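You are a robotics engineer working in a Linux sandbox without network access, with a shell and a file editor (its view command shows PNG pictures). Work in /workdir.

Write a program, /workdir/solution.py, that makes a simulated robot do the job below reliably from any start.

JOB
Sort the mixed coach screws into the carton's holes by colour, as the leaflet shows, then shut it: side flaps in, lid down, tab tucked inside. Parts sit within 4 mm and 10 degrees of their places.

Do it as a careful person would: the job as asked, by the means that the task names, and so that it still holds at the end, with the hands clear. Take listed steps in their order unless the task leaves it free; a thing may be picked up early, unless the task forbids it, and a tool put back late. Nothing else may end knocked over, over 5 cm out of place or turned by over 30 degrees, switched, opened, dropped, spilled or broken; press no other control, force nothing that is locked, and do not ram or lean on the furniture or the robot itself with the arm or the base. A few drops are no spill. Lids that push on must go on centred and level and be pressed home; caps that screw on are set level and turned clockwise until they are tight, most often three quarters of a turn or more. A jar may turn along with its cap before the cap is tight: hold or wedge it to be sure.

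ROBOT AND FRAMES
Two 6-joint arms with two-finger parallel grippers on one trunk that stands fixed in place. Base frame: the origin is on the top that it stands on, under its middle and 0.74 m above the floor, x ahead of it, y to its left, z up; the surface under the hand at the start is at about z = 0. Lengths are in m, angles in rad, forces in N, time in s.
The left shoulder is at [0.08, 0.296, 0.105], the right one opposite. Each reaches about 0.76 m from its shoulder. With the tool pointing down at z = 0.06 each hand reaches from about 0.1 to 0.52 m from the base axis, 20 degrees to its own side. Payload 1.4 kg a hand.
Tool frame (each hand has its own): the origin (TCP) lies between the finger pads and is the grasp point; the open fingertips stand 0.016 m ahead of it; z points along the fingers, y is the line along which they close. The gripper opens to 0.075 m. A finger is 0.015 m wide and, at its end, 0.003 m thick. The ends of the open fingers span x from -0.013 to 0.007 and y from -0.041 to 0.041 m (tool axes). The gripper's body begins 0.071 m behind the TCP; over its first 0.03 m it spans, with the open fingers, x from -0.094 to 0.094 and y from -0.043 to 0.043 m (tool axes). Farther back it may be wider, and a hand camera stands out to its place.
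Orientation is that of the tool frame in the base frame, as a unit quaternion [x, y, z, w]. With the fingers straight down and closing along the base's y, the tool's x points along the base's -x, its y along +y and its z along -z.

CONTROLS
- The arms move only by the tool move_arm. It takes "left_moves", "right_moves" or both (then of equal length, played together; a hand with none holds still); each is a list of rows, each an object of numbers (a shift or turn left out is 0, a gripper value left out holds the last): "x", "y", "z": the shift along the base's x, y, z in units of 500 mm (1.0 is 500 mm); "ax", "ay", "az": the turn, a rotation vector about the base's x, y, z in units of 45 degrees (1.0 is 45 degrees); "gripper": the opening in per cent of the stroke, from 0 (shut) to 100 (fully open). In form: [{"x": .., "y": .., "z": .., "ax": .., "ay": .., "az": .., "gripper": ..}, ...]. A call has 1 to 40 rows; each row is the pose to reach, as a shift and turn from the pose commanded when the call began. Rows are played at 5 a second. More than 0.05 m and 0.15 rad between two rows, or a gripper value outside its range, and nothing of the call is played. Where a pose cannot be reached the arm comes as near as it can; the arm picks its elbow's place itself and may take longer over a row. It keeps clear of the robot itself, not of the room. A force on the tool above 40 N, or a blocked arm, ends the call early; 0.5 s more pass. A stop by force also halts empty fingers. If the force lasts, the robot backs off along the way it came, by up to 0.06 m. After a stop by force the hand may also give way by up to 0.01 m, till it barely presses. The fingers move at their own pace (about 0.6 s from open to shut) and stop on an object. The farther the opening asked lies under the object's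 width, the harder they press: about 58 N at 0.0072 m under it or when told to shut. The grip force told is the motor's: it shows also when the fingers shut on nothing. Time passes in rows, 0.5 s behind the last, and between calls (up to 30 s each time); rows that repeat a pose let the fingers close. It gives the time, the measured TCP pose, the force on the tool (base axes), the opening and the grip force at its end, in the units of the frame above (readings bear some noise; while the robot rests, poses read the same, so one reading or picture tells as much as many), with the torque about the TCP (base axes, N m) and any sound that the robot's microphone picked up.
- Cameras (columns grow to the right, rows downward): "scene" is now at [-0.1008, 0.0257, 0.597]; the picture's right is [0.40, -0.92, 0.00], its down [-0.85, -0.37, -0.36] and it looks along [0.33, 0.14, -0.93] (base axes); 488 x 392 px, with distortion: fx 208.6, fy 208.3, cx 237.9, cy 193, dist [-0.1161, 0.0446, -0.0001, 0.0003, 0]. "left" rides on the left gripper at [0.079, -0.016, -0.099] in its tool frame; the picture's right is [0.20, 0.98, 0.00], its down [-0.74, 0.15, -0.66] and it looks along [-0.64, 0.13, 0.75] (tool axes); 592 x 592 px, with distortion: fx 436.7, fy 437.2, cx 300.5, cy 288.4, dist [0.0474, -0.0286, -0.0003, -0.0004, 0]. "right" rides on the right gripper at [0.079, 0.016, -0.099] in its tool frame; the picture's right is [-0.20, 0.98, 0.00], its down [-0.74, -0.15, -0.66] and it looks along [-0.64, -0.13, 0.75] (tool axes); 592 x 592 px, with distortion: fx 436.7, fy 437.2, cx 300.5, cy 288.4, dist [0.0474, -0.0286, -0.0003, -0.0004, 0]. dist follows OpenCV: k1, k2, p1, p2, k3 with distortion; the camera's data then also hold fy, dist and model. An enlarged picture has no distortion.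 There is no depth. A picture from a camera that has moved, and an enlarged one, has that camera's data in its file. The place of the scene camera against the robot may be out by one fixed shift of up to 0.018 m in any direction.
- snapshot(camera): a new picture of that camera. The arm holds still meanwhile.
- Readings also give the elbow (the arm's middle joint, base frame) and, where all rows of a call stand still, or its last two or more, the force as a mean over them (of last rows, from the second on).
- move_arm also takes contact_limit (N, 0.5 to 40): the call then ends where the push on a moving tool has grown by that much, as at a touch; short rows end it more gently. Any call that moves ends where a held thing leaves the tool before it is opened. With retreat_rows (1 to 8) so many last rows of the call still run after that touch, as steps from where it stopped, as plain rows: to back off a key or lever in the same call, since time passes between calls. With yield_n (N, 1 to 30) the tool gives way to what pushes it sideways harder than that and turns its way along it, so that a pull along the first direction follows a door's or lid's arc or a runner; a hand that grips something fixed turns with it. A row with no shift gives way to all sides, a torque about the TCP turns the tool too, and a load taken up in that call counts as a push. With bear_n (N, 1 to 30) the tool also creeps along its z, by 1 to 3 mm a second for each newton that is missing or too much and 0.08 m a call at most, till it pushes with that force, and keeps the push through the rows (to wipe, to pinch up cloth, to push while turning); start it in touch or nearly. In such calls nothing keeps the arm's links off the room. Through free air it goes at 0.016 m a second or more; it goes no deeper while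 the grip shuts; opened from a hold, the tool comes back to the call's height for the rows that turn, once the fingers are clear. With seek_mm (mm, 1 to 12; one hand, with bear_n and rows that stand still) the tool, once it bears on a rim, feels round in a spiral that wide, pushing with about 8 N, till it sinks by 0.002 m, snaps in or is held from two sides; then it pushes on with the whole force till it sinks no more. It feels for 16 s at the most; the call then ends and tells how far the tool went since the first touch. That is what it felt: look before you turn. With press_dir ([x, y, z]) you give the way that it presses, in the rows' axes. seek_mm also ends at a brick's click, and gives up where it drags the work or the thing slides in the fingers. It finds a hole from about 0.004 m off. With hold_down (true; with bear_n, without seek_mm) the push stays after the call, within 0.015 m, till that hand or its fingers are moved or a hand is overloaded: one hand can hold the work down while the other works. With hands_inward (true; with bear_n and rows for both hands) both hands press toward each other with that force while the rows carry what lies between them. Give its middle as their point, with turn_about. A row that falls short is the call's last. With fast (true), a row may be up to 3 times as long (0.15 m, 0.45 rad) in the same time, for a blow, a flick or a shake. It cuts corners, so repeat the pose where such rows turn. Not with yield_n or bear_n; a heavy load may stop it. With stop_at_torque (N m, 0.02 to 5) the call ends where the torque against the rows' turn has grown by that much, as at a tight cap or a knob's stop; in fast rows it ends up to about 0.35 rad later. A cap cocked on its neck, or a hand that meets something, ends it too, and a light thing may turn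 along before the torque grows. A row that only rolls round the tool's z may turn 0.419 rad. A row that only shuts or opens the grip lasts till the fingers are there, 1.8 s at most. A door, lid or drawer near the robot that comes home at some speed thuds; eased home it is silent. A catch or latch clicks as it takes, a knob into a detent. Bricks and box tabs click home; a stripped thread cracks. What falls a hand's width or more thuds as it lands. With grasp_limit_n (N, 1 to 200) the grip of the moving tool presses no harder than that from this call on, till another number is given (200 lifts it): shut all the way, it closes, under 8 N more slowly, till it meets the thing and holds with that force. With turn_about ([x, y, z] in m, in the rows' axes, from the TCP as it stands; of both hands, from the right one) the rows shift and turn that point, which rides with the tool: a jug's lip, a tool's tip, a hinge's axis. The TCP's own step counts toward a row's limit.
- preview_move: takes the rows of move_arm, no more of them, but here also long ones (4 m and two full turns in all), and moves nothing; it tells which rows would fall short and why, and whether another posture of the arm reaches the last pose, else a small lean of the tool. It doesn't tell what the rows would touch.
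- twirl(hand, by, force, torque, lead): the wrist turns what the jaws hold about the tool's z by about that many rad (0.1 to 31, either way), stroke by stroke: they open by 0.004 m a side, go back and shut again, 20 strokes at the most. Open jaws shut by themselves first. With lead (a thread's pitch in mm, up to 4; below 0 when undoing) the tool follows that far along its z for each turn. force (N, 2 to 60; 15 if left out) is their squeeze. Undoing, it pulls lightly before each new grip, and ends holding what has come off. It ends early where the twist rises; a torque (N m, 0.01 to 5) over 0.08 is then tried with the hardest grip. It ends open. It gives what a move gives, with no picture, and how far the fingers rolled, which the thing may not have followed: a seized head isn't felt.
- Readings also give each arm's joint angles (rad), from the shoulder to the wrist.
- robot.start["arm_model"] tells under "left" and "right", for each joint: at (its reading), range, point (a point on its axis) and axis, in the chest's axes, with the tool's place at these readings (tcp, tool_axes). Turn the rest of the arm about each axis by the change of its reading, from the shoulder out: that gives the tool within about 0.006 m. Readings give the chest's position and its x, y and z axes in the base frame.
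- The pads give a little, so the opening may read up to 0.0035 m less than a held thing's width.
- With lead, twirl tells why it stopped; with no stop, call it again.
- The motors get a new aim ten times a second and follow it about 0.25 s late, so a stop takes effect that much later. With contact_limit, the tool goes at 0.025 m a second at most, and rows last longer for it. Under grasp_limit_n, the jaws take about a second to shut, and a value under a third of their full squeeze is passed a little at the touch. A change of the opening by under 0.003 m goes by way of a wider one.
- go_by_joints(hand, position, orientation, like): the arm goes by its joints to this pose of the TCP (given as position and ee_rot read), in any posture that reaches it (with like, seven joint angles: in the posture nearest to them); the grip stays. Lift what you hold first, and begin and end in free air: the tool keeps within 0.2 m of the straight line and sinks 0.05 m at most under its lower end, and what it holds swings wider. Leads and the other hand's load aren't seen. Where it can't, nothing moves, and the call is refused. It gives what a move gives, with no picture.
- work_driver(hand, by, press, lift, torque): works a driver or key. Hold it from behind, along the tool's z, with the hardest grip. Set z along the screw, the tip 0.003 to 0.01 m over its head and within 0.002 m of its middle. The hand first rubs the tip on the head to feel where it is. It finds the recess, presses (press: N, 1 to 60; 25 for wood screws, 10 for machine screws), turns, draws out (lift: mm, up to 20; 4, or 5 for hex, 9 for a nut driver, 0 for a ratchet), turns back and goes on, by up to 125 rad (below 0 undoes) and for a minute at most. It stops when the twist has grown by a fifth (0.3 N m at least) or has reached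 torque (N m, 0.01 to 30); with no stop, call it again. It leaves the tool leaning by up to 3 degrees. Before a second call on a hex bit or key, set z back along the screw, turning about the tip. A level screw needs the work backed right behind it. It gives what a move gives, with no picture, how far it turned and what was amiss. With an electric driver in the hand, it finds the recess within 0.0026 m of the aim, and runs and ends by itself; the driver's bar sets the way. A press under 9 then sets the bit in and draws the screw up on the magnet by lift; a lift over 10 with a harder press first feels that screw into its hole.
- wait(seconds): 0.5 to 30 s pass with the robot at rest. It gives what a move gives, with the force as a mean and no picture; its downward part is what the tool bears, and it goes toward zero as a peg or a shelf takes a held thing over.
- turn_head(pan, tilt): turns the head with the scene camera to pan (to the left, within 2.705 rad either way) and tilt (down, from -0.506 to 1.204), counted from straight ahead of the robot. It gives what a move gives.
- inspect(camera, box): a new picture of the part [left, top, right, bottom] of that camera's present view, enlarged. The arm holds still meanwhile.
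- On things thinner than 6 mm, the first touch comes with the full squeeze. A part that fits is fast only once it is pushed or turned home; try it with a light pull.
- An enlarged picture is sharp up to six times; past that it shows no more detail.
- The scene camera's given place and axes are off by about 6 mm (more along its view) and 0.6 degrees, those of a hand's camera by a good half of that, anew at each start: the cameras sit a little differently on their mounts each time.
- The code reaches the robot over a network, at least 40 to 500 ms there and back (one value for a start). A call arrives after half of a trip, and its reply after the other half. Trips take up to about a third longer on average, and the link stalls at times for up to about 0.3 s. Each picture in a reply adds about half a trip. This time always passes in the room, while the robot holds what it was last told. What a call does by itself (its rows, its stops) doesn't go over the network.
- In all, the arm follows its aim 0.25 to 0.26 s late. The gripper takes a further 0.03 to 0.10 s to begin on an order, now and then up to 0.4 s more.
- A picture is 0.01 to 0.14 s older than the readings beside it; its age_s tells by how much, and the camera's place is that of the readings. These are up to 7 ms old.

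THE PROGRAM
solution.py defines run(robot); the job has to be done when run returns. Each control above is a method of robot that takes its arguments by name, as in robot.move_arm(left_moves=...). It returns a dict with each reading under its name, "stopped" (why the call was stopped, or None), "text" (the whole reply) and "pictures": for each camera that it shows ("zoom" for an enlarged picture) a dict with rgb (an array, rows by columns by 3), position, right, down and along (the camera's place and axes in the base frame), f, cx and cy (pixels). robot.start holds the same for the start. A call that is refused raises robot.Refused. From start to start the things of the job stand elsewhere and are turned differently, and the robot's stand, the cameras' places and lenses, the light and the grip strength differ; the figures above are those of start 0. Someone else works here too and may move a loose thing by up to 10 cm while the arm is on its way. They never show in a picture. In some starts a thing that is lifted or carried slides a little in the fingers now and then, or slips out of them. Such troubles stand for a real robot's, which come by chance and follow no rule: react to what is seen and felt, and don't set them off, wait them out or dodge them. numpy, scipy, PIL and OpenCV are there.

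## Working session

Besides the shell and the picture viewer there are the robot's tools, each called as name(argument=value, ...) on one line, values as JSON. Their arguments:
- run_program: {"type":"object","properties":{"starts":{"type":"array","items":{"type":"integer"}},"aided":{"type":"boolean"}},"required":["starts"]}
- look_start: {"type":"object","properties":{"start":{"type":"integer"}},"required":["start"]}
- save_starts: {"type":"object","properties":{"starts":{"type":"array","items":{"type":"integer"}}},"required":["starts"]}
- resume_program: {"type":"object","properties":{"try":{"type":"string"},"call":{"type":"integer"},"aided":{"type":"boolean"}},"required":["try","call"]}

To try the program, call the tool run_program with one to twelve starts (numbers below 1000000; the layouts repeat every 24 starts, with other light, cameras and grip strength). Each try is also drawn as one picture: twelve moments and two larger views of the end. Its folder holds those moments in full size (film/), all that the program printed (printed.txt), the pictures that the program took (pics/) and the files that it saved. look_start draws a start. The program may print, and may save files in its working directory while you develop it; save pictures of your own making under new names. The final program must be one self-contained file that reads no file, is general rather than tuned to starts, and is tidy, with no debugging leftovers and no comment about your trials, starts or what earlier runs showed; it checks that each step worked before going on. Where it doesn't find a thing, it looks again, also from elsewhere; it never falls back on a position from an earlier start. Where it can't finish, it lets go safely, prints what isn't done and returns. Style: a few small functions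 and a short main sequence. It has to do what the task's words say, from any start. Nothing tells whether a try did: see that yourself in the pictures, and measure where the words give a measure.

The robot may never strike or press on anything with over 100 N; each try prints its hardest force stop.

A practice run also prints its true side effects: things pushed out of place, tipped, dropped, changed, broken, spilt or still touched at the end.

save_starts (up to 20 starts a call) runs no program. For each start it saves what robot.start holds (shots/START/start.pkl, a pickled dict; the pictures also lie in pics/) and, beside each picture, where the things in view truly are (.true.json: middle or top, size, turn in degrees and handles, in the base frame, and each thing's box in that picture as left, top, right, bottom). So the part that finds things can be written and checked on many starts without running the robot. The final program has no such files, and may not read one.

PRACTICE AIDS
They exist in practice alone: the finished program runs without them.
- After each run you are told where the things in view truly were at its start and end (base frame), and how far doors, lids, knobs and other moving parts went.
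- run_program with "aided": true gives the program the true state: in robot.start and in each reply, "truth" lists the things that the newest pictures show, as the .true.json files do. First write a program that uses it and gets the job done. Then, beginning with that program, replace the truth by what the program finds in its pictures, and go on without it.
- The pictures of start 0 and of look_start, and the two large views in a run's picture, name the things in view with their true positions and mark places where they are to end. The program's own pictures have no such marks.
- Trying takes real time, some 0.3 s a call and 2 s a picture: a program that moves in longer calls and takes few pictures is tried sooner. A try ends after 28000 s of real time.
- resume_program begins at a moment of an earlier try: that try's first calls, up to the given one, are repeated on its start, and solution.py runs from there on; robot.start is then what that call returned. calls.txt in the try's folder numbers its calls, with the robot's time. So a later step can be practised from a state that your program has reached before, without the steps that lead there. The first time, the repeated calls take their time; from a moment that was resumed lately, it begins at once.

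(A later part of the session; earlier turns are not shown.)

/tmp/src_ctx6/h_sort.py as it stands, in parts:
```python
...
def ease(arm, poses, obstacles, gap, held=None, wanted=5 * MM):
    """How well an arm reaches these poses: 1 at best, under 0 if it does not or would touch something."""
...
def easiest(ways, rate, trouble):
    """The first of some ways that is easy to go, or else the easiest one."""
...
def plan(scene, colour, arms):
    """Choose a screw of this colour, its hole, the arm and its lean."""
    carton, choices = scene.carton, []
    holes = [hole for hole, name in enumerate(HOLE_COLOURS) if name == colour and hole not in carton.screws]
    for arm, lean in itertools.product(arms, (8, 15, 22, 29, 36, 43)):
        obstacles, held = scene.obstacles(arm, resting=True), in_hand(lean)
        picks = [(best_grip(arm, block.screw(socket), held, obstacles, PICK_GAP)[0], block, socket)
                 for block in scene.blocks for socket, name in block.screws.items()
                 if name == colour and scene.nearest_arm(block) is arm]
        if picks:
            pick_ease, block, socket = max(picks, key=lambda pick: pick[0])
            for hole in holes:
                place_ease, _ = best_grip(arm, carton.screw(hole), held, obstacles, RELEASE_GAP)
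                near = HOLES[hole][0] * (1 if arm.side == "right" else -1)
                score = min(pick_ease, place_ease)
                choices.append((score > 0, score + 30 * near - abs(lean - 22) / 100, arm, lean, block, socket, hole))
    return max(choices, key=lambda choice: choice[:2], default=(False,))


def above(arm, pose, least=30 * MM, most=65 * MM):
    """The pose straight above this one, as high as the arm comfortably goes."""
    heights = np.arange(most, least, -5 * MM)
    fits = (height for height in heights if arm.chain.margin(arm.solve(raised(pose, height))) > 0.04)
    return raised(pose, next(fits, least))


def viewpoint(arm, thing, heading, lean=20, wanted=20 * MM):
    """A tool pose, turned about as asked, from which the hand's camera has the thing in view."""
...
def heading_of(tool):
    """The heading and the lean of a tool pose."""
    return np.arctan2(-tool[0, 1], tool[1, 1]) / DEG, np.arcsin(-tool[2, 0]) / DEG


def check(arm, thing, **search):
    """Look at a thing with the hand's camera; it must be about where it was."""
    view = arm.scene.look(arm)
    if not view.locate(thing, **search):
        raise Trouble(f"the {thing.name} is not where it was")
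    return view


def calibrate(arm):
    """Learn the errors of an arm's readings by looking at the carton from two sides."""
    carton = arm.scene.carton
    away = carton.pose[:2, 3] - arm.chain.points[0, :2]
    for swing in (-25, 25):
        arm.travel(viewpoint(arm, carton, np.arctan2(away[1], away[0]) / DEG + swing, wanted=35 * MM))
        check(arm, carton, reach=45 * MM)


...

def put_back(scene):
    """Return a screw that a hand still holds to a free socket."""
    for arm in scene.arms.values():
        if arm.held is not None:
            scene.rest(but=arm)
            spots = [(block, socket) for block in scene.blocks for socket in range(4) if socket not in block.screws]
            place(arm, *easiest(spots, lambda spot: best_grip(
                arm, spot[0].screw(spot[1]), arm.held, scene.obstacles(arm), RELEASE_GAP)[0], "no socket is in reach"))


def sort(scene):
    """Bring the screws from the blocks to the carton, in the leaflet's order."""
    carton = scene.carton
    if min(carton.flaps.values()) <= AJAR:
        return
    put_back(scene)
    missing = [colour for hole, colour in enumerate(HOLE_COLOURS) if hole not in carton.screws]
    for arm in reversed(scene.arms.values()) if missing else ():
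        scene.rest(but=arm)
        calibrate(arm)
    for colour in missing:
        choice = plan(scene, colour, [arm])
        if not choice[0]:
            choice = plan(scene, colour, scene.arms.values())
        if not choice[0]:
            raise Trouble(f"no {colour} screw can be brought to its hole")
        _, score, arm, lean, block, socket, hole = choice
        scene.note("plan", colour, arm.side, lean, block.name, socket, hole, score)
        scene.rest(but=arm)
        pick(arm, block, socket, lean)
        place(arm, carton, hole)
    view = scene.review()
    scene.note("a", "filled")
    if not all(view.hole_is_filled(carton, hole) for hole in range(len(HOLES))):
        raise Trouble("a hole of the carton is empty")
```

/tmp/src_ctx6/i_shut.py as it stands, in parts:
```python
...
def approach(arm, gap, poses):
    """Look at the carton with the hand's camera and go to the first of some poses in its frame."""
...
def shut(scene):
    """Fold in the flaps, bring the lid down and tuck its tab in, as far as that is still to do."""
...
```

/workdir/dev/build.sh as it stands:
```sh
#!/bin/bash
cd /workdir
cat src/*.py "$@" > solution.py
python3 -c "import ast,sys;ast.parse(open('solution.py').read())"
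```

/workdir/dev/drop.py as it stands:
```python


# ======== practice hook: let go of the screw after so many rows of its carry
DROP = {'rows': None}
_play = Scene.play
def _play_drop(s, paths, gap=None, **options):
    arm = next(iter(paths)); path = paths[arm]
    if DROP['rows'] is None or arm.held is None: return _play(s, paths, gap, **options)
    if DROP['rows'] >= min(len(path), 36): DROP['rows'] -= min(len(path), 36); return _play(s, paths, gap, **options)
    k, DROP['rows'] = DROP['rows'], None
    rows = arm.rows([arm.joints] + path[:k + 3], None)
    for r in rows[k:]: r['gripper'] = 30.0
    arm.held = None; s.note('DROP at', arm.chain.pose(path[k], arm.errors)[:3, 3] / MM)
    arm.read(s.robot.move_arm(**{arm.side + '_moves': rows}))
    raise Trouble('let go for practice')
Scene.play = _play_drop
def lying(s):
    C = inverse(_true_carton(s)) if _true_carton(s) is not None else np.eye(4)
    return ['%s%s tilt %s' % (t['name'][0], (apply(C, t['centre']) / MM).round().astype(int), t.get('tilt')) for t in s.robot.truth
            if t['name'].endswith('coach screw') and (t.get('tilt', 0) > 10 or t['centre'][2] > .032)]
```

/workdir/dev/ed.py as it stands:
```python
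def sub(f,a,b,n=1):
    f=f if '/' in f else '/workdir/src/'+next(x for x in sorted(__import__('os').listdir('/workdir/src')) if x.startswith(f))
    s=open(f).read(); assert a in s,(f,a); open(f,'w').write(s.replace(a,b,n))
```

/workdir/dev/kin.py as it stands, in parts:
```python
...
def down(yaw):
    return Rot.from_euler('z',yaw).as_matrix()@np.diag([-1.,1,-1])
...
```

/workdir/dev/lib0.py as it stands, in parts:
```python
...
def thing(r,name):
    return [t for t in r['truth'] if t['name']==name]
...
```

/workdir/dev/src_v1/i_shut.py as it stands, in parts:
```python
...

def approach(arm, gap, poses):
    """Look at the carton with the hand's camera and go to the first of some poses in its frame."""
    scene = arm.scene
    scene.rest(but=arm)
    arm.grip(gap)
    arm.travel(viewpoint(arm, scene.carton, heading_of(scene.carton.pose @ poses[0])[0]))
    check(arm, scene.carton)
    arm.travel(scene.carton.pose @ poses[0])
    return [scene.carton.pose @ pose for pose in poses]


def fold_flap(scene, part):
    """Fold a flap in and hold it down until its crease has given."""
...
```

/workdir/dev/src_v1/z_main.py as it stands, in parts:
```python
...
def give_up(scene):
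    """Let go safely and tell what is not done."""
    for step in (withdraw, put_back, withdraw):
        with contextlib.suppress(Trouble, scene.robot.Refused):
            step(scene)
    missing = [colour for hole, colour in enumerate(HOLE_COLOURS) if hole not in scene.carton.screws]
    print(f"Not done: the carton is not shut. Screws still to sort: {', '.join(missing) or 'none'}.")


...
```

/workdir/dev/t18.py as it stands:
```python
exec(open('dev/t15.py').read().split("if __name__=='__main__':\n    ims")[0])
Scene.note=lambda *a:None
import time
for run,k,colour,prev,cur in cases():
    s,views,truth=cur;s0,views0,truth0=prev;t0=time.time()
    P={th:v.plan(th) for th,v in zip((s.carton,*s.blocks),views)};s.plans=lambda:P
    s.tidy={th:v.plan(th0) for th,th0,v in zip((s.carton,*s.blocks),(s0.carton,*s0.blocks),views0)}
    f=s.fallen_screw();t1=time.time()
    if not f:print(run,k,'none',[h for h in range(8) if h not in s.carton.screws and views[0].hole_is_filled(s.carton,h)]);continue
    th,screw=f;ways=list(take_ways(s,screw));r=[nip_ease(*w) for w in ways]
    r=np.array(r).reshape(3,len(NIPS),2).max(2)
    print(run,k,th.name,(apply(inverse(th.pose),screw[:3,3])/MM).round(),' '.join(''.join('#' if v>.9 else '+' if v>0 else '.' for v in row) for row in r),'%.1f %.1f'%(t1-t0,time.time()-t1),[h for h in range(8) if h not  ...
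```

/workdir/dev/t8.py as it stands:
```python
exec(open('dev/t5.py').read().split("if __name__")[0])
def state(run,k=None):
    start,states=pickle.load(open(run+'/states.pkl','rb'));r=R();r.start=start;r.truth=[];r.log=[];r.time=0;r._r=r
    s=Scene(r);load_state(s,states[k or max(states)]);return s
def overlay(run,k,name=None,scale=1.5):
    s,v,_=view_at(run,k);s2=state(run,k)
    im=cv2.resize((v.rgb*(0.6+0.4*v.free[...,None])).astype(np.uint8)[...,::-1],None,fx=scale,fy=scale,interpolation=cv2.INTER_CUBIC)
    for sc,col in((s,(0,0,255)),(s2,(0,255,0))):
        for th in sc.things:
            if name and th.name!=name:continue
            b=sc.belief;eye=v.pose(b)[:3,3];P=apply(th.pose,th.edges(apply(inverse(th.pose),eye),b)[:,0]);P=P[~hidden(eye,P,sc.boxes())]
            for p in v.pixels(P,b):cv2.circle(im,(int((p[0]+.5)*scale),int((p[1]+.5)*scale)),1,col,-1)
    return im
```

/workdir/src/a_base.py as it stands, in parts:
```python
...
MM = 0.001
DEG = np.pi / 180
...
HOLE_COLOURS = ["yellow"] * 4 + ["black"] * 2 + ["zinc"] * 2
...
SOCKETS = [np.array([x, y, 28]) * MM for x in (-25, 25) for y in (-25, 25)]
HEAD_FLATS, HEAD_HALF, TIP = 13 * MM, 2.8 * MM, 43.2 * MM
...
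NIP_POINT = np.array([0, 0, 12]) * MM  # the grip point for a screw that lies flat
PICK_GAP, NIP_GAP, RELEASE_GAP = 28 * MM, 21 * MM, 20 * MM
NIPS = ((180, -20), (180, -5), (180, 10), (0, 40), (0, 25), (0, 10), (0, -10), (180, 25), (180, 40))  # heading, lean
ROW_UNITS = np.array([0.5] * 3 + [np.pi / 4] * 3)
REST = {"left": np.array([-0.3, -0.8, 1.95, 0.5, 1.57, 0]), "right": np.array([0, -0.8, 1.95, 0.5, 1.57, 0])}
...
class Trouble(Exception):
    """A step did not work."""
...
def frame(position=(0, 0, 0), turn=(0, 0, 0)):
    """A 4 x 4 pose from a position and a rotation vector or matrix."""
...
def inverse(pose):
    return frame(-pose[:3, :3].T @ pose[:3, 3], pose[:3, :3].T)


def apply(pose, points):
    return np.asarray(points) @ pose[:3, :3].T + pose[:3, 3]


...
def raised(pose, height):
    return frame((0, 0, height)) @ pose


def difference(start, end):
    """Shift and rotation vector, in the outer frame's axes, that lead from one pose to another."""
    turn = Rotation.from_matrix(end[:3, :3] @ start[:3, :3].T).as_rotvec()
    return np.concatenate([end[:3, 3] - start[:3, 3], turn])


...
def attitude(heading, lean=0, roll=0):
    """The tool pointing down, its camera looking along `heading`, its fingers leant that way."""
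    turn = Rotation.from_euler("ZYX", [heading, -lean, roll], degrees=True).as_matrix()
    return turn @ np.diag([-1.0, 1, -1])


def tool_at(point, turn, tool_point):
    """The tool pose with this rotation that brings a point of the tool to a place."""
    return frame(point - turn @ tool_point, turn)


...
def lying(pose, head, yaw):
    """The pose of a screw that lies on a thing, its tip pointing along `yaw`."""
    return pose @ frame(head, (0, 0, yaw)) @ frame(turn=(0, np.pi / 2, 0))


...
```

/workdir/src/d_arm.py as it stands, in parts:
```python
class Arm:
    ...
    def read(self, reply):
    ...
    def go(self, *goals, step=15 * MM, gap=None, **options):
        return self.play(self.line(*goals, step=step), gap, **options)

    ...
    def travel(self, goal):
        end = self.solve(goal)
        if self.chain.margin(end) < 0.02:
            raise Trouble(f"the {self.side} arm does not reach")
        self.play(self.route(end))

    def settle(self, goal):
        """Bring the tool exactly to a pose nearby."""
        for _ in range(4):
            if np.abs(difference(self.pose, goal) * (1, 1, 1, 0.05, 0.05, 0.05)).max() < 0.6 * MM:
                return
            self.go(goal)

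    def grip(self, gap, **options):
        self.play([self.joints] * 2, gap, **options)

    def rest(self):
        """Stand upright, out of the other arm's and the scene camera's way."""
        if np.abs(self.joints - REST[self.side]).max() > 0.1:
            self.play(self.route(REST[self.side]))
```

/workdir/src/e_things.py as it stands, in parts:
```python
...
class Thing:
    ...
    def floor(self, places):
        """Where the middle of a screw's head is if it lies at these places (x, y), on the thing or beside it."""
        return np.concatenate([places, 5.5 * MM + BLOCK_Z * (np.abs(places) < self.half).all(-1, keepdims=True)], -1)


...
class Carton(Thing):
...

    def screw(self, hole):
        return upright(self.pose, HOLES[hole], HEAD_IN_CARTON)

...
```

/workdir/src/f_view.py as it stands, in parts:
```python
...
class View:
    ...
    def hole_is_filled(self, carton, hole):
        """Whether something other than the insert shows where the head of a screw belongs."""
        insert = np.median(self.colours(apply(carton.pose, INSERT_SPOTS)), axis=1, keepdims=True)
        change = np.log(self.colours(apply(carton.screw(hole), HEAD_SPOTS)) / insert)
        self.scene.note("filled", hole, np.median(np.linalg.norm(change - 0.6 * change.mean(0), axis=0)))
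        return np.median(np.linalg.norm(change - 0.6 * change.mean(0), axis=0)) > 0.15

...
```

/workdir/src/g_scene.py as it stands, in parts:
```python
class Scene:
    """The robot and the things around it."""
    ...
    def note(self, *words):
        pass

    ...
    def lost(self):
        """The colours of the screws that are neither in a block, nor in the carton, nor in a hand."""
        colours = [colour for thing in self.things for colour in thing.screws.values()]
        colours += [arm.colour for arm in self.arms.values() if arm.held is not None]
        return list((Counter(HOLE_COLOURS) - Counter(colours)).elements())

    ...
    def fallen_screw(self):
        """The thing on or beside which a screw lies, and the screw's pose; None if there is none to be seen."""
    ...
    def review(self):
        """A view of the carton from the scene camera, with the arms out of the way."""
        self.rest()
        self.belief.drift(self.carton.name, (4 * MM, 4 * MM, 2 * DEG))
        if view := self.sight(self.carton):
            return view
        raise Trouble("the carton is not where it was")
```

```bash
cd /workdir; cat > src/j_fallen.py <<'EOF'


# ---------------------------------------------------------------- fallen screws

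def nip_ease(arm, tool):
    """How well the fingers get down to a lying screw and shut on nothing else."""
    obstacles = arm.scene.obstacles(arm, resting=True)
    return min(ease(arm, [raised(tool, height * MM) for height in (40, 20, 4)], obstacles, gap, wanted=MM)
               for gap in (NIP_GAP, 10 * MM))


def take_ways(scene, screw):
    """From above, by the head if possible; askew, the fingers turn the screw straight as they shut."""
    for depth, swing, (back, lean), arm in itertools.product((0, 24, 32), (0, 25, -25), NIPS, scene.arms.values()):
        held = lying(frame(NIP_POINT, attitude(back, lean).T), (-depth * MM, 0, 0), 0)
        yield arm, held, screw @ frame((0, depth * MM * swing * DEG, 0), (swing * DEG, 0, 0)) @ inverse(held)


def take_up(scene, thing, screw, colour):
    """Take up a screw that lies on or beside a thing."""
    arm, held, tool = easiest(take_ways(scene, screw), lambda way: nip_ease(way[0], way[2]),
                              "no hand gets at the fallen screw")
    scene.note("take", arm.side, heading_of(tool), held[:3, 3] / MM)
    _, tool = approach(arm, thing, NIP_GAP, [inverse(thing.pose) @ raised(tool, height * MM) for height in (40, -1)])
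    arm.go(raised(tool, 15 * MM), step=5 * MM)
    arm.settle(raised(tool, 13 * MM))
    arm.go(tool, step=2.5 * MM)
    scene.note("down", arm.force, difference(tool, arm.pose)[:3] / MM)
    arm.grip(0)
    scene.note("nipped", arm.gap)
    if not 4 * MM < arm.gap < 16 * MM:
        arm.grip(NIP_GAP)
        raise Trouble("the fingers did not get the fallen screw")
    arm.held, arm.colour = held, colour
    arm.go(above(arm, arm.pose), step=8 * MM)


def stand_ways(arm):
    """The tip of the held screw into the mouth of a free socket, then its head over it and down."""
    head, shank = arm.held[:3, 3], arm.held[:3, 2]
    leans = sorted(range(-15, 56, 10), key=lambda lean: attitude(0, lean)[2] @ shank)
    for lean, heading, block, socket in itertools.product(leans, range(-135, 136, 30), arm.scene.blocks, range(4)):
        turn = attitude(heading, lean)
        if socket not in block.screws and turn[2] @ shank < -0.65 and arm.gap > 10 * MM:
            axes = [turn @ shank * (1 - share) + (0, 0, -share) for share, _ in STANDING]
            heads = [apply(block.pose, SOCKETS[socket]) - axis / np.linalg.norm(axis) * (TIP - depth * MM)
                     for axis, (_, depth) in zip(axes, STANDING)]
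            yield block, socket, [tool_at(place, turn, head) for place in heads]


def lay_ways(arm):
    """The held screw flat on the middle of a block, pointing so that it can be taken by its head."""
    for block, yaw in itertools.product(arm.scene.blocks, np.arange(4) * np.pi / 2):
        screw = lying(block.pose, block.floor(np.zeros(2)), yaw)
        if any(nip_ease(other, tool) > 0 for other, _, tool in itertools.islice(take_ways(arm.scene, screw), 6)):
            yield block, None, [raised(screw, height * MM) @ inverse(arm.held) for height in (35, 12, 2)]


def put_down(arm):
    """Stand the held screw in a socket, or else lay it down ready for that."""
    def rate(way):
        obstacles, poses = arm.scene.obstacles(arm, resting=True), way[2]
        return min(ease(arm, poses[:1], obstacles, NIP_GAP, arm.held, MM),
                   ease(arm, [raised(pose, 2 * MM) for pose in poses], obstacles, NIP_GAP, wanted=MM))

    block, socket, poses = easiest(itertools.chain(stand_ways(arm), lay_ways(arm)), rate, "no block is in reach")
    scene = arm.scene
    scene.note("put", block.name, socket, heading_of(poses[0]), (poses[0] @ arm.held)[:3, 2])
    poses = approach(arm, block, None, [inverse(block.pose) @ pose for pose in poses])
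    arm.settle(poses[1])
    arm.grip(0, grasp_limit_n=4)  # so that the head can swivel between the fingers
    scene.note("loose", arm.gap)
    arm.go(*poses[2:], step=2.5 * MM)
    scene.note("stood", arm.gap, arm.force)
    arm.held = None
    arm.grip(NIP_GAP, grasp_limit_n=200)
    if socket is not None:
        block.screws[socket] = arm.colour
    arm.go(above(arm, arm.pose))


def gather(scene):
    """Put a screw that a hand still holds, or one that has fallen, back into a block."""
    for _ in range(4):
        for arm in scene.arms.values():
            if arm.held is not None:
                put_down(arm)
        if not scene.lost():
            return
        scene.rest()
        colour = scene.lost()[0]
        if fallen := scene.fallen_screw():
            take_up(scene, *fallen, colour)
            continue
        view, carton = scene.review(), scene.carton
        holes = [hole for hole in carton.free_holes(colour) if view.hole_is_filled(carton, hole)]
        if not holes:
            break
        carton.screws[holes[0]] = colour  # it has fallen into its hole
    raise Trouble("not every screw is to be seen")
EOF
python3 - <<'EOF'
exec(open('/workdir/dev/ed.py').read())
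sub('a','''ROW_UNITS =''','''# Standing a screw up in a socket, stage by stage: the share of the way to upright, and how deep its tip is (mm).
STANDING = ((0, -25), (0, -5), (0, 4), (0.35, 6), (0.7, 8), (1, 11), (1, 21))
ROW_UNITS =''')
sub('e','''    def screw(self, hole):''','''    def free_holes(self, colour):
        return [hole for hole, name in enumerate(HOLE_COLOURS) if name == colour and hole not in self.screws]

    def screw(self, hole):''')
sub('h','''    holes = [hole for hole, name in enumerate(HOLE_COLOURS) if name == colour and hole not in carton.screws]
''','')
sub('h','for hole in holes:','for hole in carton.free_holes(colour):')
s=open('/workdir/src/h_sort.py').read()
a=s.index('def put_back');b=s.index('def sort(')
open('/workdir/src/h_sort.py','w').write(s[:a]+s[b:])
sub('h','''    put_back(scene)
''','')
sub('i','''def approach(arm, gap, poses):
    """Look at the carton with the hand's camera and go to the first of some poses in its frame."""
    scene = arm.scene
    scene.rest(but=arm)
    arm.grip(gap)
    arm.travel(viewpoint(arm, scene.carton, heading_of(scene.carton.pose @ poses[0])[0]))
    check(arm, scene.carton)
    arm.travel(scene.carton.pose @ poses[0])
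    return [scene.carton.pose @ pose for pose in poses]


''','')
sub('h','''def calibrate(arm):''','''def approach(arm, thing, gap, poses):
    """Look at a thing with the hand's camera and go to the first of some poses in its frame."""
    arm.scene.rest(but=arm)
    arm.grip(gap)
    arm.travel(viewpoint(arm, thing, heading_of(thing.pose @ poses[0])[0]))
    check(arm, thing)
    arm.travel(thing.pose @ poses[0])
    return [thing.pose @ pose for pose in poses]


def calibrate(arm):''')
sub('i','approach(arm, gap, poses)','approach(arm, scene.carton, gap, poses)',9)
sub('z','''            sort(scene)
''','''            gather(scene)
            sort(scene)
''')
sub('z','(withdraw, put_back, withdraw)','(withdraw, gather, withdraw)')
EOF
sed -i 's/r=\[nip_ease(\*w) for w in ways\]/r=[nip_ease(w[0],w[2]) for w in ways]/; s/reshape(3,len(NIPS),2).max(2)/reshape(3,3,len(NIPS),2).max(3).max(1)/' dev/t18.py
cat >> dev/t18.py <<'EOF'
    try:
        arm,held,tool=easiest(ways,lambda w:nip_ease(w[0],w[2]),'no take');arm.held=held;arm.gap=13*MM if abs(held[0,3])<5*MM else 7*MM
        def rate(way):
            obstacles, poses = arm.scene.obstacles(arm, resting=True), way[2]
            return min(ease(arm, poses[:1], obstacles, NIP_GAP, arm.held, MM), ease(arm, [raised(pose, 2 * MM) for pose in poses], obstacles, NIP_GAP, wanted=MM))
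        t0=time.time();b,so,poses=easiest(itertools.chain(stand_ways(arm), lay_ways(arm)), rate, "no block is in reach")
        print('     ',arm.side,np.round(heading_of(tool)),b.name,so,np.round(heading_of(poses[0])),'tilt %.0f'%(np.arccos(-(poses[0]@held)[2,2])/DEG),'%.2f'%rate((b,so,poses)),'%.1f'%(time.time()-t0));arm.held=None
    except Trouble as e:print('     ',e)
EOF
python3 dev/t18.py | grep -v none | cut -c1-90
```

```text
57 69 carton [-14.  -5.  33.] .#####.#. #####..#. #####..+. 8.2 3.5 [0]
      left [-170.   -5.] first block 3 [-45.  55.] tilt 30 1.00 0.1
57 126 carton [64. 37. 34.] ......... ..+.##.## ..####.## 9.2 3.5 [0, 2, 6]
      right [110.  10.] second block None [-57.  10.] tilt 90 1.00 0.7
57 202 carton [-20.  -1.  33.] .#####.+. #####..+. #####.... 9.5 3.6 [0, 2, 7]
      left [-175.   -5.] second block 0 [-135.   55.] tilt 30 1.00 0.1
58 68 carton [ 12. -17.  34.] ..####.## .#####.## +####..#. 10.3 4.1 [5]
      left [28. 25.] first block None [-100.   25.] tilt 90 1.00 0.1
58 87 carton [-20.  -2.  34.] .#.###... ##.##.... #####.... 8.3 2.8 [2, 5]
      left [ 3. 40.] second block 3 [-105.  -15.] tilt 35 0.97 0.1
58 105 carton [ 11. -17.  34.] ..####.## .#####.#. +####..#. 7.7 2.9 [2, 5]
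      left [23. 40.] second block 3 [-105.  -15.] tilt 35 0.97 0.1
58 121 carton [ 32. -35.  34.] .....+... ..####.## .#####.## 7.3 2.3 [2, 5, 7]
      right [158.  10.] first block None [80. 10.] tilt 90 1.00 0.1
59 93 carton [118.  30.   6.] ......#.. .....+#.+ ......#.. 7.5 2.2 [0]
      right [-31. -10.] first block None [102. -10.] tilt 90 0.71 0.7
59 182 carton [41.  4. 34.] ..####+#+ ......... ......... 7.2 2.0 [0]
      left [-81.  10.] first block 1 [-135.   55.] tilt 45 1.00 0.1
60 73 carton [-118.  100.    6.] +.....+.# .#....+.. ###.+.+#. 7.7 2.3 []
      left [-58.  40.] second block None [73. 40.] tilt 90 0.55 0.6
60 89 carton [-51.  31.  34.] ......... .....##+# ..######. 7.5 2.3 []
      left [-128.   10.] second block None [73. 10.] tilt 90 0.79 0.6
60 104 first block [ 3. 45. 34.] ####...#+ ......... ......... 7.4 2.6 []
      right [42. -5.] first block 1 [75. 55.] tilt 30 1.00 0.5
60 171 second block [92. 78.  6.] ####.###. ###++#.#+ ###++..#. 7.0 2.8 []
      left [-68. -20.] first block 1 [-135.   55.] tilt 15 1.00 0.0
60 189 carton [96. 34.  6.] ......... ......#.. .....###. 6.6 1.8 []
      right [-53. -10.] first block None [-58. -10.] tilt 90 1.00 0.1
61 97 carton [-25.  52.   6.] ......... ......... ......... 7.6 2.2 [2]
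      no take
61 118 carton [-37.  35.  33.] ......... ....+#### ..#.##### 7.4 2.5 [2]
      left [-154.   10.] second block None [-21.  10.] tilt 90 1.00 0.5
61 134 carton [-33. -10.  34.] .....###. .+####### .######## 7.4 2.4 [2, 3]
      left [-104.   10.] first block None [95. 10.] tilt 90 1.00 0.3
61 149 first block [103. -64.   5.] .....##.. .....##.. .....##.. 7.3 2.5 [2, 3]
      left [ 20. -10.] first block None [-85. -10.] tilt 90 1.00 0.1
61 164 first block [132. -58.   6.] ###....#. ###...... ###...... 7.1 2.6 [2, 3]
      left [ 30. -20.] second block 1 [-135.   55.] tilt 15 1.00 0.1
62 71 carton [-59.  35.  34.] ......... ......... ......... 8.4 2.9 [0]
      no take
62 198 carton [ 53. -21.  34.] ..#.##+#. .#####.#. .#####.## 7.6 2.1 [0, 7]
      right [83. 10.] first block None [-4. 10.] tilt 90 1.00 0.2
```

```bash
cd /workdir; sed -i 's/^def lying(s)/def strays(s)/' dev/drop.py; cat > dev/x6.py <<'EOF'
ATTEMPTS = 14
_place, RNG = place, []
def place(arm, *a):
    if not RNG: RNG.append(np.random.default_rng(int(abs(arm.scene.robot.start['left_ft_force'][0]) * 1000 + arm.scene.robot.start['left_position'][0] * 1e5)))
    DROP['rows'] = int(RNG[0].integers(0, 17)) if RNG[0].random() < 0.45 and len(RNG) < 5 else None
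    if DROP['rows'] is not None: RNG.append(0)
    _place(arm, *a); DROP['rows'] = None
def shut(scene): pass
_note0 = Scene.note
def _note1(s, *words):
    if words[0] == 'locate' and words[3] > 40 and words[4] > 0.7: return
    if words[0] in ('fallen', 'nipped', 'loose', 'stood', 'down'):
        words += tuple('%s%s t%s' % (t['name'][0], (np.array(t['centre']) * 1000).round().astype(int), t.get('tilt')) for t in s.robot.truth if t['name'].endswith('coach screw') and (t.get('tilt', 0) > 10 or t['centre'][2] > .032))
    _note0(s, *words)
Scene.note = _note1
EOF
dev/build.sh dev/dbg.py dev/drop.py dev/x6.py && echo ok
```

```text
ok
```

run_program(starts=[75,76,77], aided=true)

```text
start 75: the program ran to its end; ended at 525 s after 207 calls; force stops 0; side effects: none; picture: runs/042_start75/film.png
truly, at the start (base frame, m): coach screw carton middle [0.19, 0.147, 0.028], turned -85.0 degrees; yellow coach screw middle [0.217, 0.332, 0.029], turned -80.0 degrees; yellow coach screw middle [0.275, 0.292, 0.029], turned -80.0 degrees; yellow coach screw middle [0.135, -0.086, 0.029], turned -74.0 degrees; yellow coach screw middle [0.169, -0.024, 0.029], turned -74.0 degrees; black coach screw middle [0.226, 0.283, 0.029], turned -80.0 degrees; black coach screw middle [0.183, -0.072, 0.029], turned -74.0 degrees; zinc coach screw middle [0.267, 0.341, 0.029], turned -80.0 degrees; zinc coach screw middle [0.121, -0.038, 0.029], turned -74.0 degrees; screw block middle [0.246, 0.312, 0.014], turned -80.0 degrees; leaflet middle [0.424, 0.346, 0.133], turned -91.0 degrees; coach screw carton tab middle [0.286, 0.155, 0.132], turned to 36.0 degrees (shut 5.0, open 100.0); left coach screw carton flap middle [0.183, 0.233, 0.069], turned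 to 132.0 degrees (shut 0.0, open 200.0); coach screw carton lid middle [0.262, 0.153, 0.092], turned to 128.0 degrees (shut 0.0, open 200.0); right coach screw carton flap middle [0.197, 0.06, 0.068], turned to 138.0 degrees (shut 0.0, open 200.0); screw block middle [0.152, -0.055, 0.014], turned -74.0 degrees
truly, at the end (base frame, m): coach screw carton middle [0.19, 0.147, 0.028], turned -85.0 degrees; yellow coach screw middle [0.217, 0.332, 0.029], turned -80.0 degrees; yellow coach screw middle [0.22, 0.19, 0.033], turned 178.0 degrees; yellow coach screw middle [0.135, -0.086, 0.029], turned -74.0 degrees; yellow coach screw middle [0.169, -0.024, 0.029], turned -74.0 degrees; black coach screw middle [0.225, 0.283, 0.029], turned -80.0 degrees; black coach screw middle [0.183, -0.072, 0.029], turned -74.0 degrees; zinc coach screw middle [0.266, 0.341, 0.029], turned -80.0 degrees; zinc coach screw middle [0.121, -0.038, 0.029], turned -74.0 degrees; leaflet middle [0.424, 0.346, 0.133], turned -91.0 degrees; coach screw carton tab middle [0.286, 0.155, 0.132], turned to 36.0 degrees (shut 5.0, open 100.0); left coach screw carton flap middle [0.183, 0.233, 0.069], turned to 132.0 degrees (shut 0.0, open 200.0); coach screw carton lid middle [0.262, 0.153, 0.091], turned to 128.0 degrees (shut 0.0, open 200.0); screw block middle [0.246, 0.312, 0.014], turned -80.0 degrees
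truly, parts that move: coach screw carton tab turns from 5 (shut) to 100 (open) degrees: 36 at the start, 36 to 36 on the way, 36 at the end; left coach screw carton flap turns from 0 (shut) to 200 (open) degrees: 132 at the start, 132 to 132 on the way, 132 at the end; coach screw carton lid turns from 0 (shut) to 200 (open) degrees: 128 at the start, 128 to 128 on the way, 128 at the end; right coach screw carton flap turns from 0 (shut) to 200 (open) degrees: 138 at the start, 138 to 138 on the way, 138 at the end
Looking things over again: let go for practice.
Looking things over again: no hand gets at the fallen screw.
Looking things over again: no hand gets at the fallen screw.
Looking things over again: no hand gets at the fallen screw.
Looking things over again: no hand gets at the fallen screw.
Looking things over again: no hand gets at the fallen screw.
Looking things over again: no hand gets at the fallen screw.
Looking things over again: no hand gets at the fallen screw.
Looking things over again: no hand gets at the fallen screw.
Looking things over again: no hand gets at the fallen screw.
Looking things over again: no hand gets at the fallen screw.
Looking things over again: no hand gets at the fallen screw.
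Looking things over again: no hand gets at the fallen screw.
Looking things over again: no hand gets at the fallen screw.
Not done: the carton is not shut. Screws still to sort: yellow, yellow, yellow, yellow, black, black, zinc, zinc.

start 76: the program ran to its end; ended at 934 s after 434 calls; force stops 0; side effects: none; picture: runs/042_start76/film.png
truly, at the start (base frame, m): coach screw carton middle [0.183, 0.137, 0.028], turned -88.0 degrees; yellow coach screw middle [0.249, 0.397, 0.029], turned -104.0 degrees; yellow coach screw middle [0.21, -0.168, 0.029], turned -64.0 degrees; yellow coach screw middle [0.233, -0.101, 0.029], turned -64.0 degrees; black coach screw middle [0.255, -0.146, 0.029], turned -64.0 degrees; zinc coach screw middle [0.261, 0.446, 0.029], turned -104.0 degrees; zinc coach screw middle [0.188, -0.123, 0.029], turned -64.0 degrees; leaflet middle [0.43, 0.351, 0.133], turned -87.0 degrees; left coach screw carton flap middle [0.179, 0.223, 0.069], turned to 132.0 degrees (shut 0.0, open 200.0); coach screw carton tab middle [0.279, 0.141, 0.132], turned to 36.0 degrees (shut 5.0, open 100.0); coach screw carton lid middle [0.255, 0.14, 0.092], turned to 128.0 degrees (shut 0.0, open 200.0); screw block middle [0.231, 0.427, 0.014], turned -104.0 degrees; screw block middle [0.221, -0.134, 0.014], turned -64.0 degrees; right coach screw carton flap middle [0.186, 0.05, 0.068], turned to 138.0 degrees (shut 0.0, open 200.0)
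truly, at the end (base frame, m): coach screw carton middle [0.184, 0.135, 0.028], turned -88.0 degrees; yellow coach screw middle [0.243, 0.254, 0.005], turned -78.0 degrees; yellow coach screw middle [0.162, 0.185, 0.027], turned 120.0 degrees; yellow coach screw middle [0.21, -0.168, 0.029], turned -64.0 degrees; yellow coach screw middle [0.233, -0.101, 0.029], turned -64.0 degrees; black coach screw middle [0.202, 0.408, 0.029], turned -103.0 degrees; black coach screw middle [0.255, -0.146, 0.029], turned -64.0 degrees; zinc coach screw middle [0.262, 0.446, 0.029], turned -103.0 degrees; zinc coach screw middle [0.188, -0.123, 0.029], turned -64.0 degrees; leaflet middle [0.43, 0.351, 0.133], turned -87.0 degrees; coach screw carton tab middle [0.281, 0.139, 0.132], turned to 36.0 degrees (shut 5.0, open 100.0); left coach screw carton flap middle [0.181, 0.221, 0.069], turned to 132.0 degrees (shut 0.0, open 200.0); screw block middle [0.232, 0.427, 0.014], turned -103.0 degrees; coach screw carton lid middle [0.256, 0.138, 0.091], turned to 128.9 degrees (shut 0.0, open 200.0); screw block middle [0.221, -0.134, 0.014], turned -64.0 degrees
truly, parts that move: left coach screw carton flap turns from 0 (shut) to 200 (open) degrees: 132 at the start, 132 to 132 on the way, 132 at the end; coach screw carton tab turns from 5 (shut) to 100 (open) degrees: 36 at the start, 36 to 36 on the way, 36 at the end; coach screw carton lid turns from 0 (shut) to 200 (open) degrees: 128 at the start, 128 to 128.9 on the way, 128.9 at the end; right coach screw carton flap turns from 0 (shut) to 200 (open) degrees: 138 at the start, 138 to 138 on the way, 138 at the end
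Looking things over again: let go for practice.
Looking things over again: let go for practice.
Looking things over again: the fingers did not get the screw by its head.
Looking things over again: the fingers did not get the screw by its head.
Looking things over again: let go for practice.
Looking things over again: let go for practice.
Looking things over again: the fingers did not get the fallen screw.
Looking things over again: the fingers did not get the fallen screw.
Looking things over again: the fingers did not get the fallen screw.
Looking things over again: no hand gets at the fallen screw.
Looking things over again: no hand gets at the fallen screw.
Looking things over again: no hand gets at the fallen screw.
Looking things over again: no hand gets at the fallen screw.
Looking things over again: no hand gets at the fallen screw.
Not done: the carton is not shut. Screws still to sort: yellow, yellow, yellow, black, black, zinc, zinc.

start 77: the program ran to its end; ended at 714 s after 280 calls; force stops 0; side effects: none; picture: runs/042_start77/film.png
truly, at the start (base frame, m): coach screw carton middle [0.215, 0.052, 0.028], turned -90.0 degrees; yellow coach screw middle [0.186, 0.249, 0.029], turned -104.0 degrees; yellow coach screw middle [0.246, -0.164, 0.029], turned -63.0 degrees; yellow coach screw middle [0.267, -0.096, 0.029], turned -63.0 degrees; black coach screw middle [0.175, 0.2, 0.029], turned -104.0 degrees; black coach screw middle [0.29, -0.141, 0.029], turned -63.0 degrees; zinc coach screw middle [0.235, 0.237, 0.029], turned -104.0 degrees; zinc coach screw middle [0.223, -0.12, 0.029], turned -63.0 degrees; leaflet middle [0.435, 0.271, 0.133], turned -94.0 degrees; screw block middle [0.205, 0.219, 0.014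], turned -104.0 degrees; left coach screw carton flap middle [0.216, 0.138, 0.069], turned to 132.0 degrees (shut 0.0, open 200.0); screw block middle [0.257, -0.13, 0.014], turned -63.0 degrees; coach screw carton tab middle [0.311, 0.051, 0.132], turned to 36.0 degrees (shut 5.0, open 100.0); coach screw carton lid middle [0.287, 0.051, 0.092], turned to 128.0 degrees (shut 0.0, open 200.0); right coach screw carton flap middle [0.214, -0.036, 0.068], turned to 138.0 degrees (shut 0.0, open 200.0)
truly, at the end (base frame, m): coach screw carton middle [0.216, 0.052, 0.028], turned -91.0 degrees; yellow coach screw middle [0.196, 0.104, 0.027], turned -91.0 degrees; yellow coach screw middle [0.236, 0.102, 0.027], turned -150.0 degrees; yellow coach screw middle [0.236, 0.069, 0.027], turned -31.0 degrees; black coach screw middle [0.29, -0.141, 0.029], turned -63.0 degrees; zinc coach screw middle [0.223, -0.119, 0.029], turned -63.0 degrees; leaflet middle [0.435, 0.271, 0.133], turned -94.0 degrees; left coach screw carton flap middle [0.216, 0.138, 0.069], turned to 132.0 degrees (shut 0.0, open 200.0); screw block middle [0.256, -0.13, 0.014], turned -63.0 degrees; coach screw carton tab middle [0.312, 0.051, 0.132], turned to 36.0 degrees (shut 5.0, open 100.0); screw block middle [0.205, 0.219, 0.014], turned -104.0 degrees; right coach screw carton flap middle [0.215, -0.035, 0.068], turned to 138.0 degrees (shut 0.0, open 200.0); coach screw carton lid middle [0.288, 0.051, 0.091], turned to 128.2 degrees (shut 0.0, open 200.0)
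truly, parts that move: left coach screw carton flap turns from 0 (shut) to 200 (open) degrees: 132 at the start, 132 to 132 on the way, 132 at the end; coach screw carton tab turns from 5 (shut) to 100 (open) degrees: 36 at the start, 36 to 36 on the way, 36 at the end; coach screw carton lid turns from 0 (shut) to 200 (open) degrees: 128 at the start, 128 to 128.3 on the way, 128.2 at the end; right coach screw carton flap turns from 0 (shut) to 200 (open) degrees: 138 at the start, 138 to 138 on the way, 138 at the end
Looking things over again: let go for practice.
Looking things over again: not every screw is to be seen.
Looking things over again: no hand gets at the fallen screw.
Looking things over again: not every screw is to be seen.
Looking things over again: not every screw is to be seen.
Looking things over again: not every screw is to be seen.
Looking things over again: no hand gets at the fallen screw.
Looking things over again: not every screw is to be seen.
Looking things over again: not every screw is to be seen.
Looking things over again: not every screw is to be seen.
Looking things over again: no hand gets at the fallen screw.
Looking things over again: not every screw is to be seen.
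Looking things over again: not every screw is to be seen.
Looking things over again: not every screw is to be seen.
Not done: the carton is not shut. Screws still to sort: yellow, black, black, zinc, zinc.
```

```bash
cd /workdir; for r in 75 76 77; do echo == $r; grep -vE "colours|tips|over hole|probe|plan |seated" runs/042_start$r/notes.txt | cut -c1-150 | awk '{k=$3$4$5$6} !(k in s && s[k]>1) {print} {s[k]++}' | head -$([ $r = 76 ] && echo 60 || echo 14); done
cat > dev/zs.py <<'EOF'
# montage of pictures by call number: zs.py run:call ...
exec(open('dev/t8.py').read())
from PIL import Image
ims=[]
for a in sys.argv[1:]:
    run,k=a.split(':');run=glob.glob('runs/'+run+'*')[0]
    _,log=pickle.load(open(run+'/log.pkl','rb'));_,st=pickle.load(open(run+'/states.pkl','rb'));k=int(k)-min(st)
    while not log[k-1][2].get('pictures'):k-=1
    ims.append(cv2.resize(list(log[k-1][2]['pictures'].values())[0]['rgb'],(488,392)))
while len(ims)%3:ims.append(ims[0]*0)
Image.fromarray(np.vstack([np.hstack(ims[i:i+3]) for i in range(0,len(ims),3)])).save('/tmp/a.png')
EOF
```

```text
== 75
#39 t74 gripped 0.0119 [-1.18  0.    6.29]
#40 t76 DROP at [199.43 193.99 142.24]
#41 t79 TROUBLE let go for practice
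#51 t86 locate scene camera leaflet 51 0.689 0.164 
#51 t86 locate scene camera leaflet 51 0.689 0 MOVED
#54 t86 fallen 1.75 carton [-22.  32.] 175 y[220 190  33] t86
#54 t86 TROUBLE no hand gets at the fallen screw
#67 t141 fallen 1.79 carton [-21.  31.] 170 y[220 190  33] t86
#67 t141 TROUBLE no hand gets at the fallen screw
#80 t173 fallen 1.77 carton [-22.  32.] 175 y[220 190  33] t86
#92 t186 fallen 1.79 carton [-22.  32.] 175 y[220 190  33] t86
#104 t215 fallen 1.79 carton [-22.  32.] 175 y[220 190  33] t86
#117 t263 fallen 1.75 carton [-21.  31.] 170 y[220 190  33] t86
#130 t299 fallen 1.74 carton [-22.  33.] 175 y[220 190  33] t86
== 76
#35 t66 gripped 0.012 [-1.71  0.    5.59]
#38 t72 DROP at [176.79 163.14 120.21]
#39 t74 TROUBLE let go for practice
#52 t81 fallen 1.73 carton [-39.   7.] 320 y[178 161  33] t86
#52 t81 take left [52.2 10] [ 0.  0. 12.]
#59 t119 down [-0.3  0.7  1.5] [0.34 0.01 1.2 ] y[178 161  33] t86
#60 t120 nipped 0.0136 y[177 162  33] t85
#61 t123 put second block 3 [-15 55] [-0.68  0.18 -0.71]
#70 t135 loose 0.0139 y[271 391  49] t39
#71 t141 stood 0.0144 [ 0.3 -0.4  0.6] y[250 397  33] t4
#93 t182 gripped 0.0135 [-2.21  0.    6.18]
#114 t217 gripped 0.012 [-2.15  0.    5.79]
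#115 t220 DROP at [249.42 409.56 185.85]
#116 t223 TROUBLE let go for practice
#146 t281 gripped 0.0001 [-1.8   0.    6.44]
#147 t283 TROUBLE the fingers did not get the screw by its head
#182 t350 gripped 0 [-3.42  0.    5.39]
#183 t351 TROUBLE the fingers did not get the screw by its head
#197 t359 fallen 1.52 second block [52. 17.] 180 y[241 393  33] t86
#197 t359 take left [-104 -20] [ 0.  0. 12.]
#207 t399 down [-0.3 -0.4  1.3] [0.57 0.24 2.06] y[241 393  33] t86
#208 t400 nipped 0.0137 y[240 394  33] t85
#209 t403 put second block 0 [-15 55] [-0.25  0.07 -0.97]
#215 t413 loose 0.0142 y[218 455  52] t10
#216 t416 stood 0.0142 [-0.2 -0.9  0.1]
#235 t457 gripped 0.0133 [-2.31  0.    5.92]
#236 t459 DROP at [238.26 428.18 180.49]
   TEXT heard: thud
#250 t468 fallen 1.66 second block [43. -4.] 160 y[229 406  33] t86
#250 t468 take left [56.6 40] [ 0.  0. 12.]
#260 t507 down [1.4 0.  1.3] [0.88 0.68 3.97] y[229 406  33] t86
#261 t509 nipped 0.0134 y[230 406  34] t87
#262 t511 put second block 3 [-75 -15] [ 0.15 -0.55 -0.82]
#271 t526 loose 0.0141 y[245 408  43] t38
#272 t530 stood 0.0136 [-0.1  0.2  2.6]
#293 t577 gripped 0.012 [-2.08  0.    6.58]
#294 t580 DROP at [273.93 257.98 205.23]
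   TEXT heard: thud
#309 t617 fallen 1.4 second block [52. 24.] 185 y[243 254   5] t86
#309 t617 take left [-98.2 -20] [ 0.  0. 12.]
#316 t643 down [-0.2 -0.7  1.7] [0.08 0.47 2.18] y[243 254   5] t86
#317 t644 nipped 0 y[243 254   5] t86
#333 t676 fallen 1.36 second block [51. 24.] 185 y[243 254   5] t86
#333 t676 take left [-98.2 -5] [ 0.  0. 12.]
#341 t700 down [-0.5  0.   0.9] [0.61 0.22 1.74] y[243 254   5] t86
#342 t701 nipped 0.0001 y[243 254   5] t86
#357 t712 fallen 1.41 second block [52. 24.] 185 y[243 254   5] t86
#357 t712 take left [81.7 25] [ 0.  0. 12.]
#365 t752 down [-0.6  0.4  3. ] [-0.35 -0.06  1.65] y[243 254   5] t86
#366 t753 nipped 0.0002 y[243 254   5] t86
#381 t762 fallen 1.59 second block [132. 141.] 200 y[243 254   5] t86
#381 t762 TROUBLE no hand gets at the fallen screw
#394 t813 fallen 1.61 second block [135. 142.] 200 y[243 254   5] t86
#394 t813 TROUBLE no hand gets at the fallen screw
#407 t852 fallen 1.61 second block [133. 141.] 200 y[243 254   5] t86
#419 t868 fallen 1.59 second block [132. 141.] 200 y[243 254   5] t86
#431 t900 fallen 1.6 second block [132. 141.] 200 y[243 254   5] t86
real 1789 s cpu 405
== 77
#35 t79 gripped 0.012 [-1.54  0.    5.43]
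#58 t121 gripped 0.0119 [-2.14  0.    5.85]
#77 t164 gripped 0.012 [-1.68  0.    5.54]
#101 t205 gripped 0.0119 [-2.39  0.    5.82]
#102 t208 DROP at [256.87 -44.41 148.93]
   TEXT heard: thud
#103 t210 TROUBLE let go for practice
#116 t217 fallen 0.618 carton [-150.  113.] 0 y[252 -37   5] t86
#117 t217 filled 3 0.0234
#117 t217 TROUBLE not every screw is to be seen
#130 t270 fallen 1.66 second block [149.  -3.] 195 y[252 -37   5] t86
#130 t270 TROUBLE no hand gets at the fallen screw
#143 t307 fallen 0.465 first block [150.  -5.] 195 y[252 -37   5] t86
#144 t307 filled 3 0.0262
```

```bash
cd /workdir; python3 dev/zs.py 042_start75:52 042_start76:195 042_start76:307 042_start77:114 042_start77:130 042_start76:381
```

```text
(no output)
```

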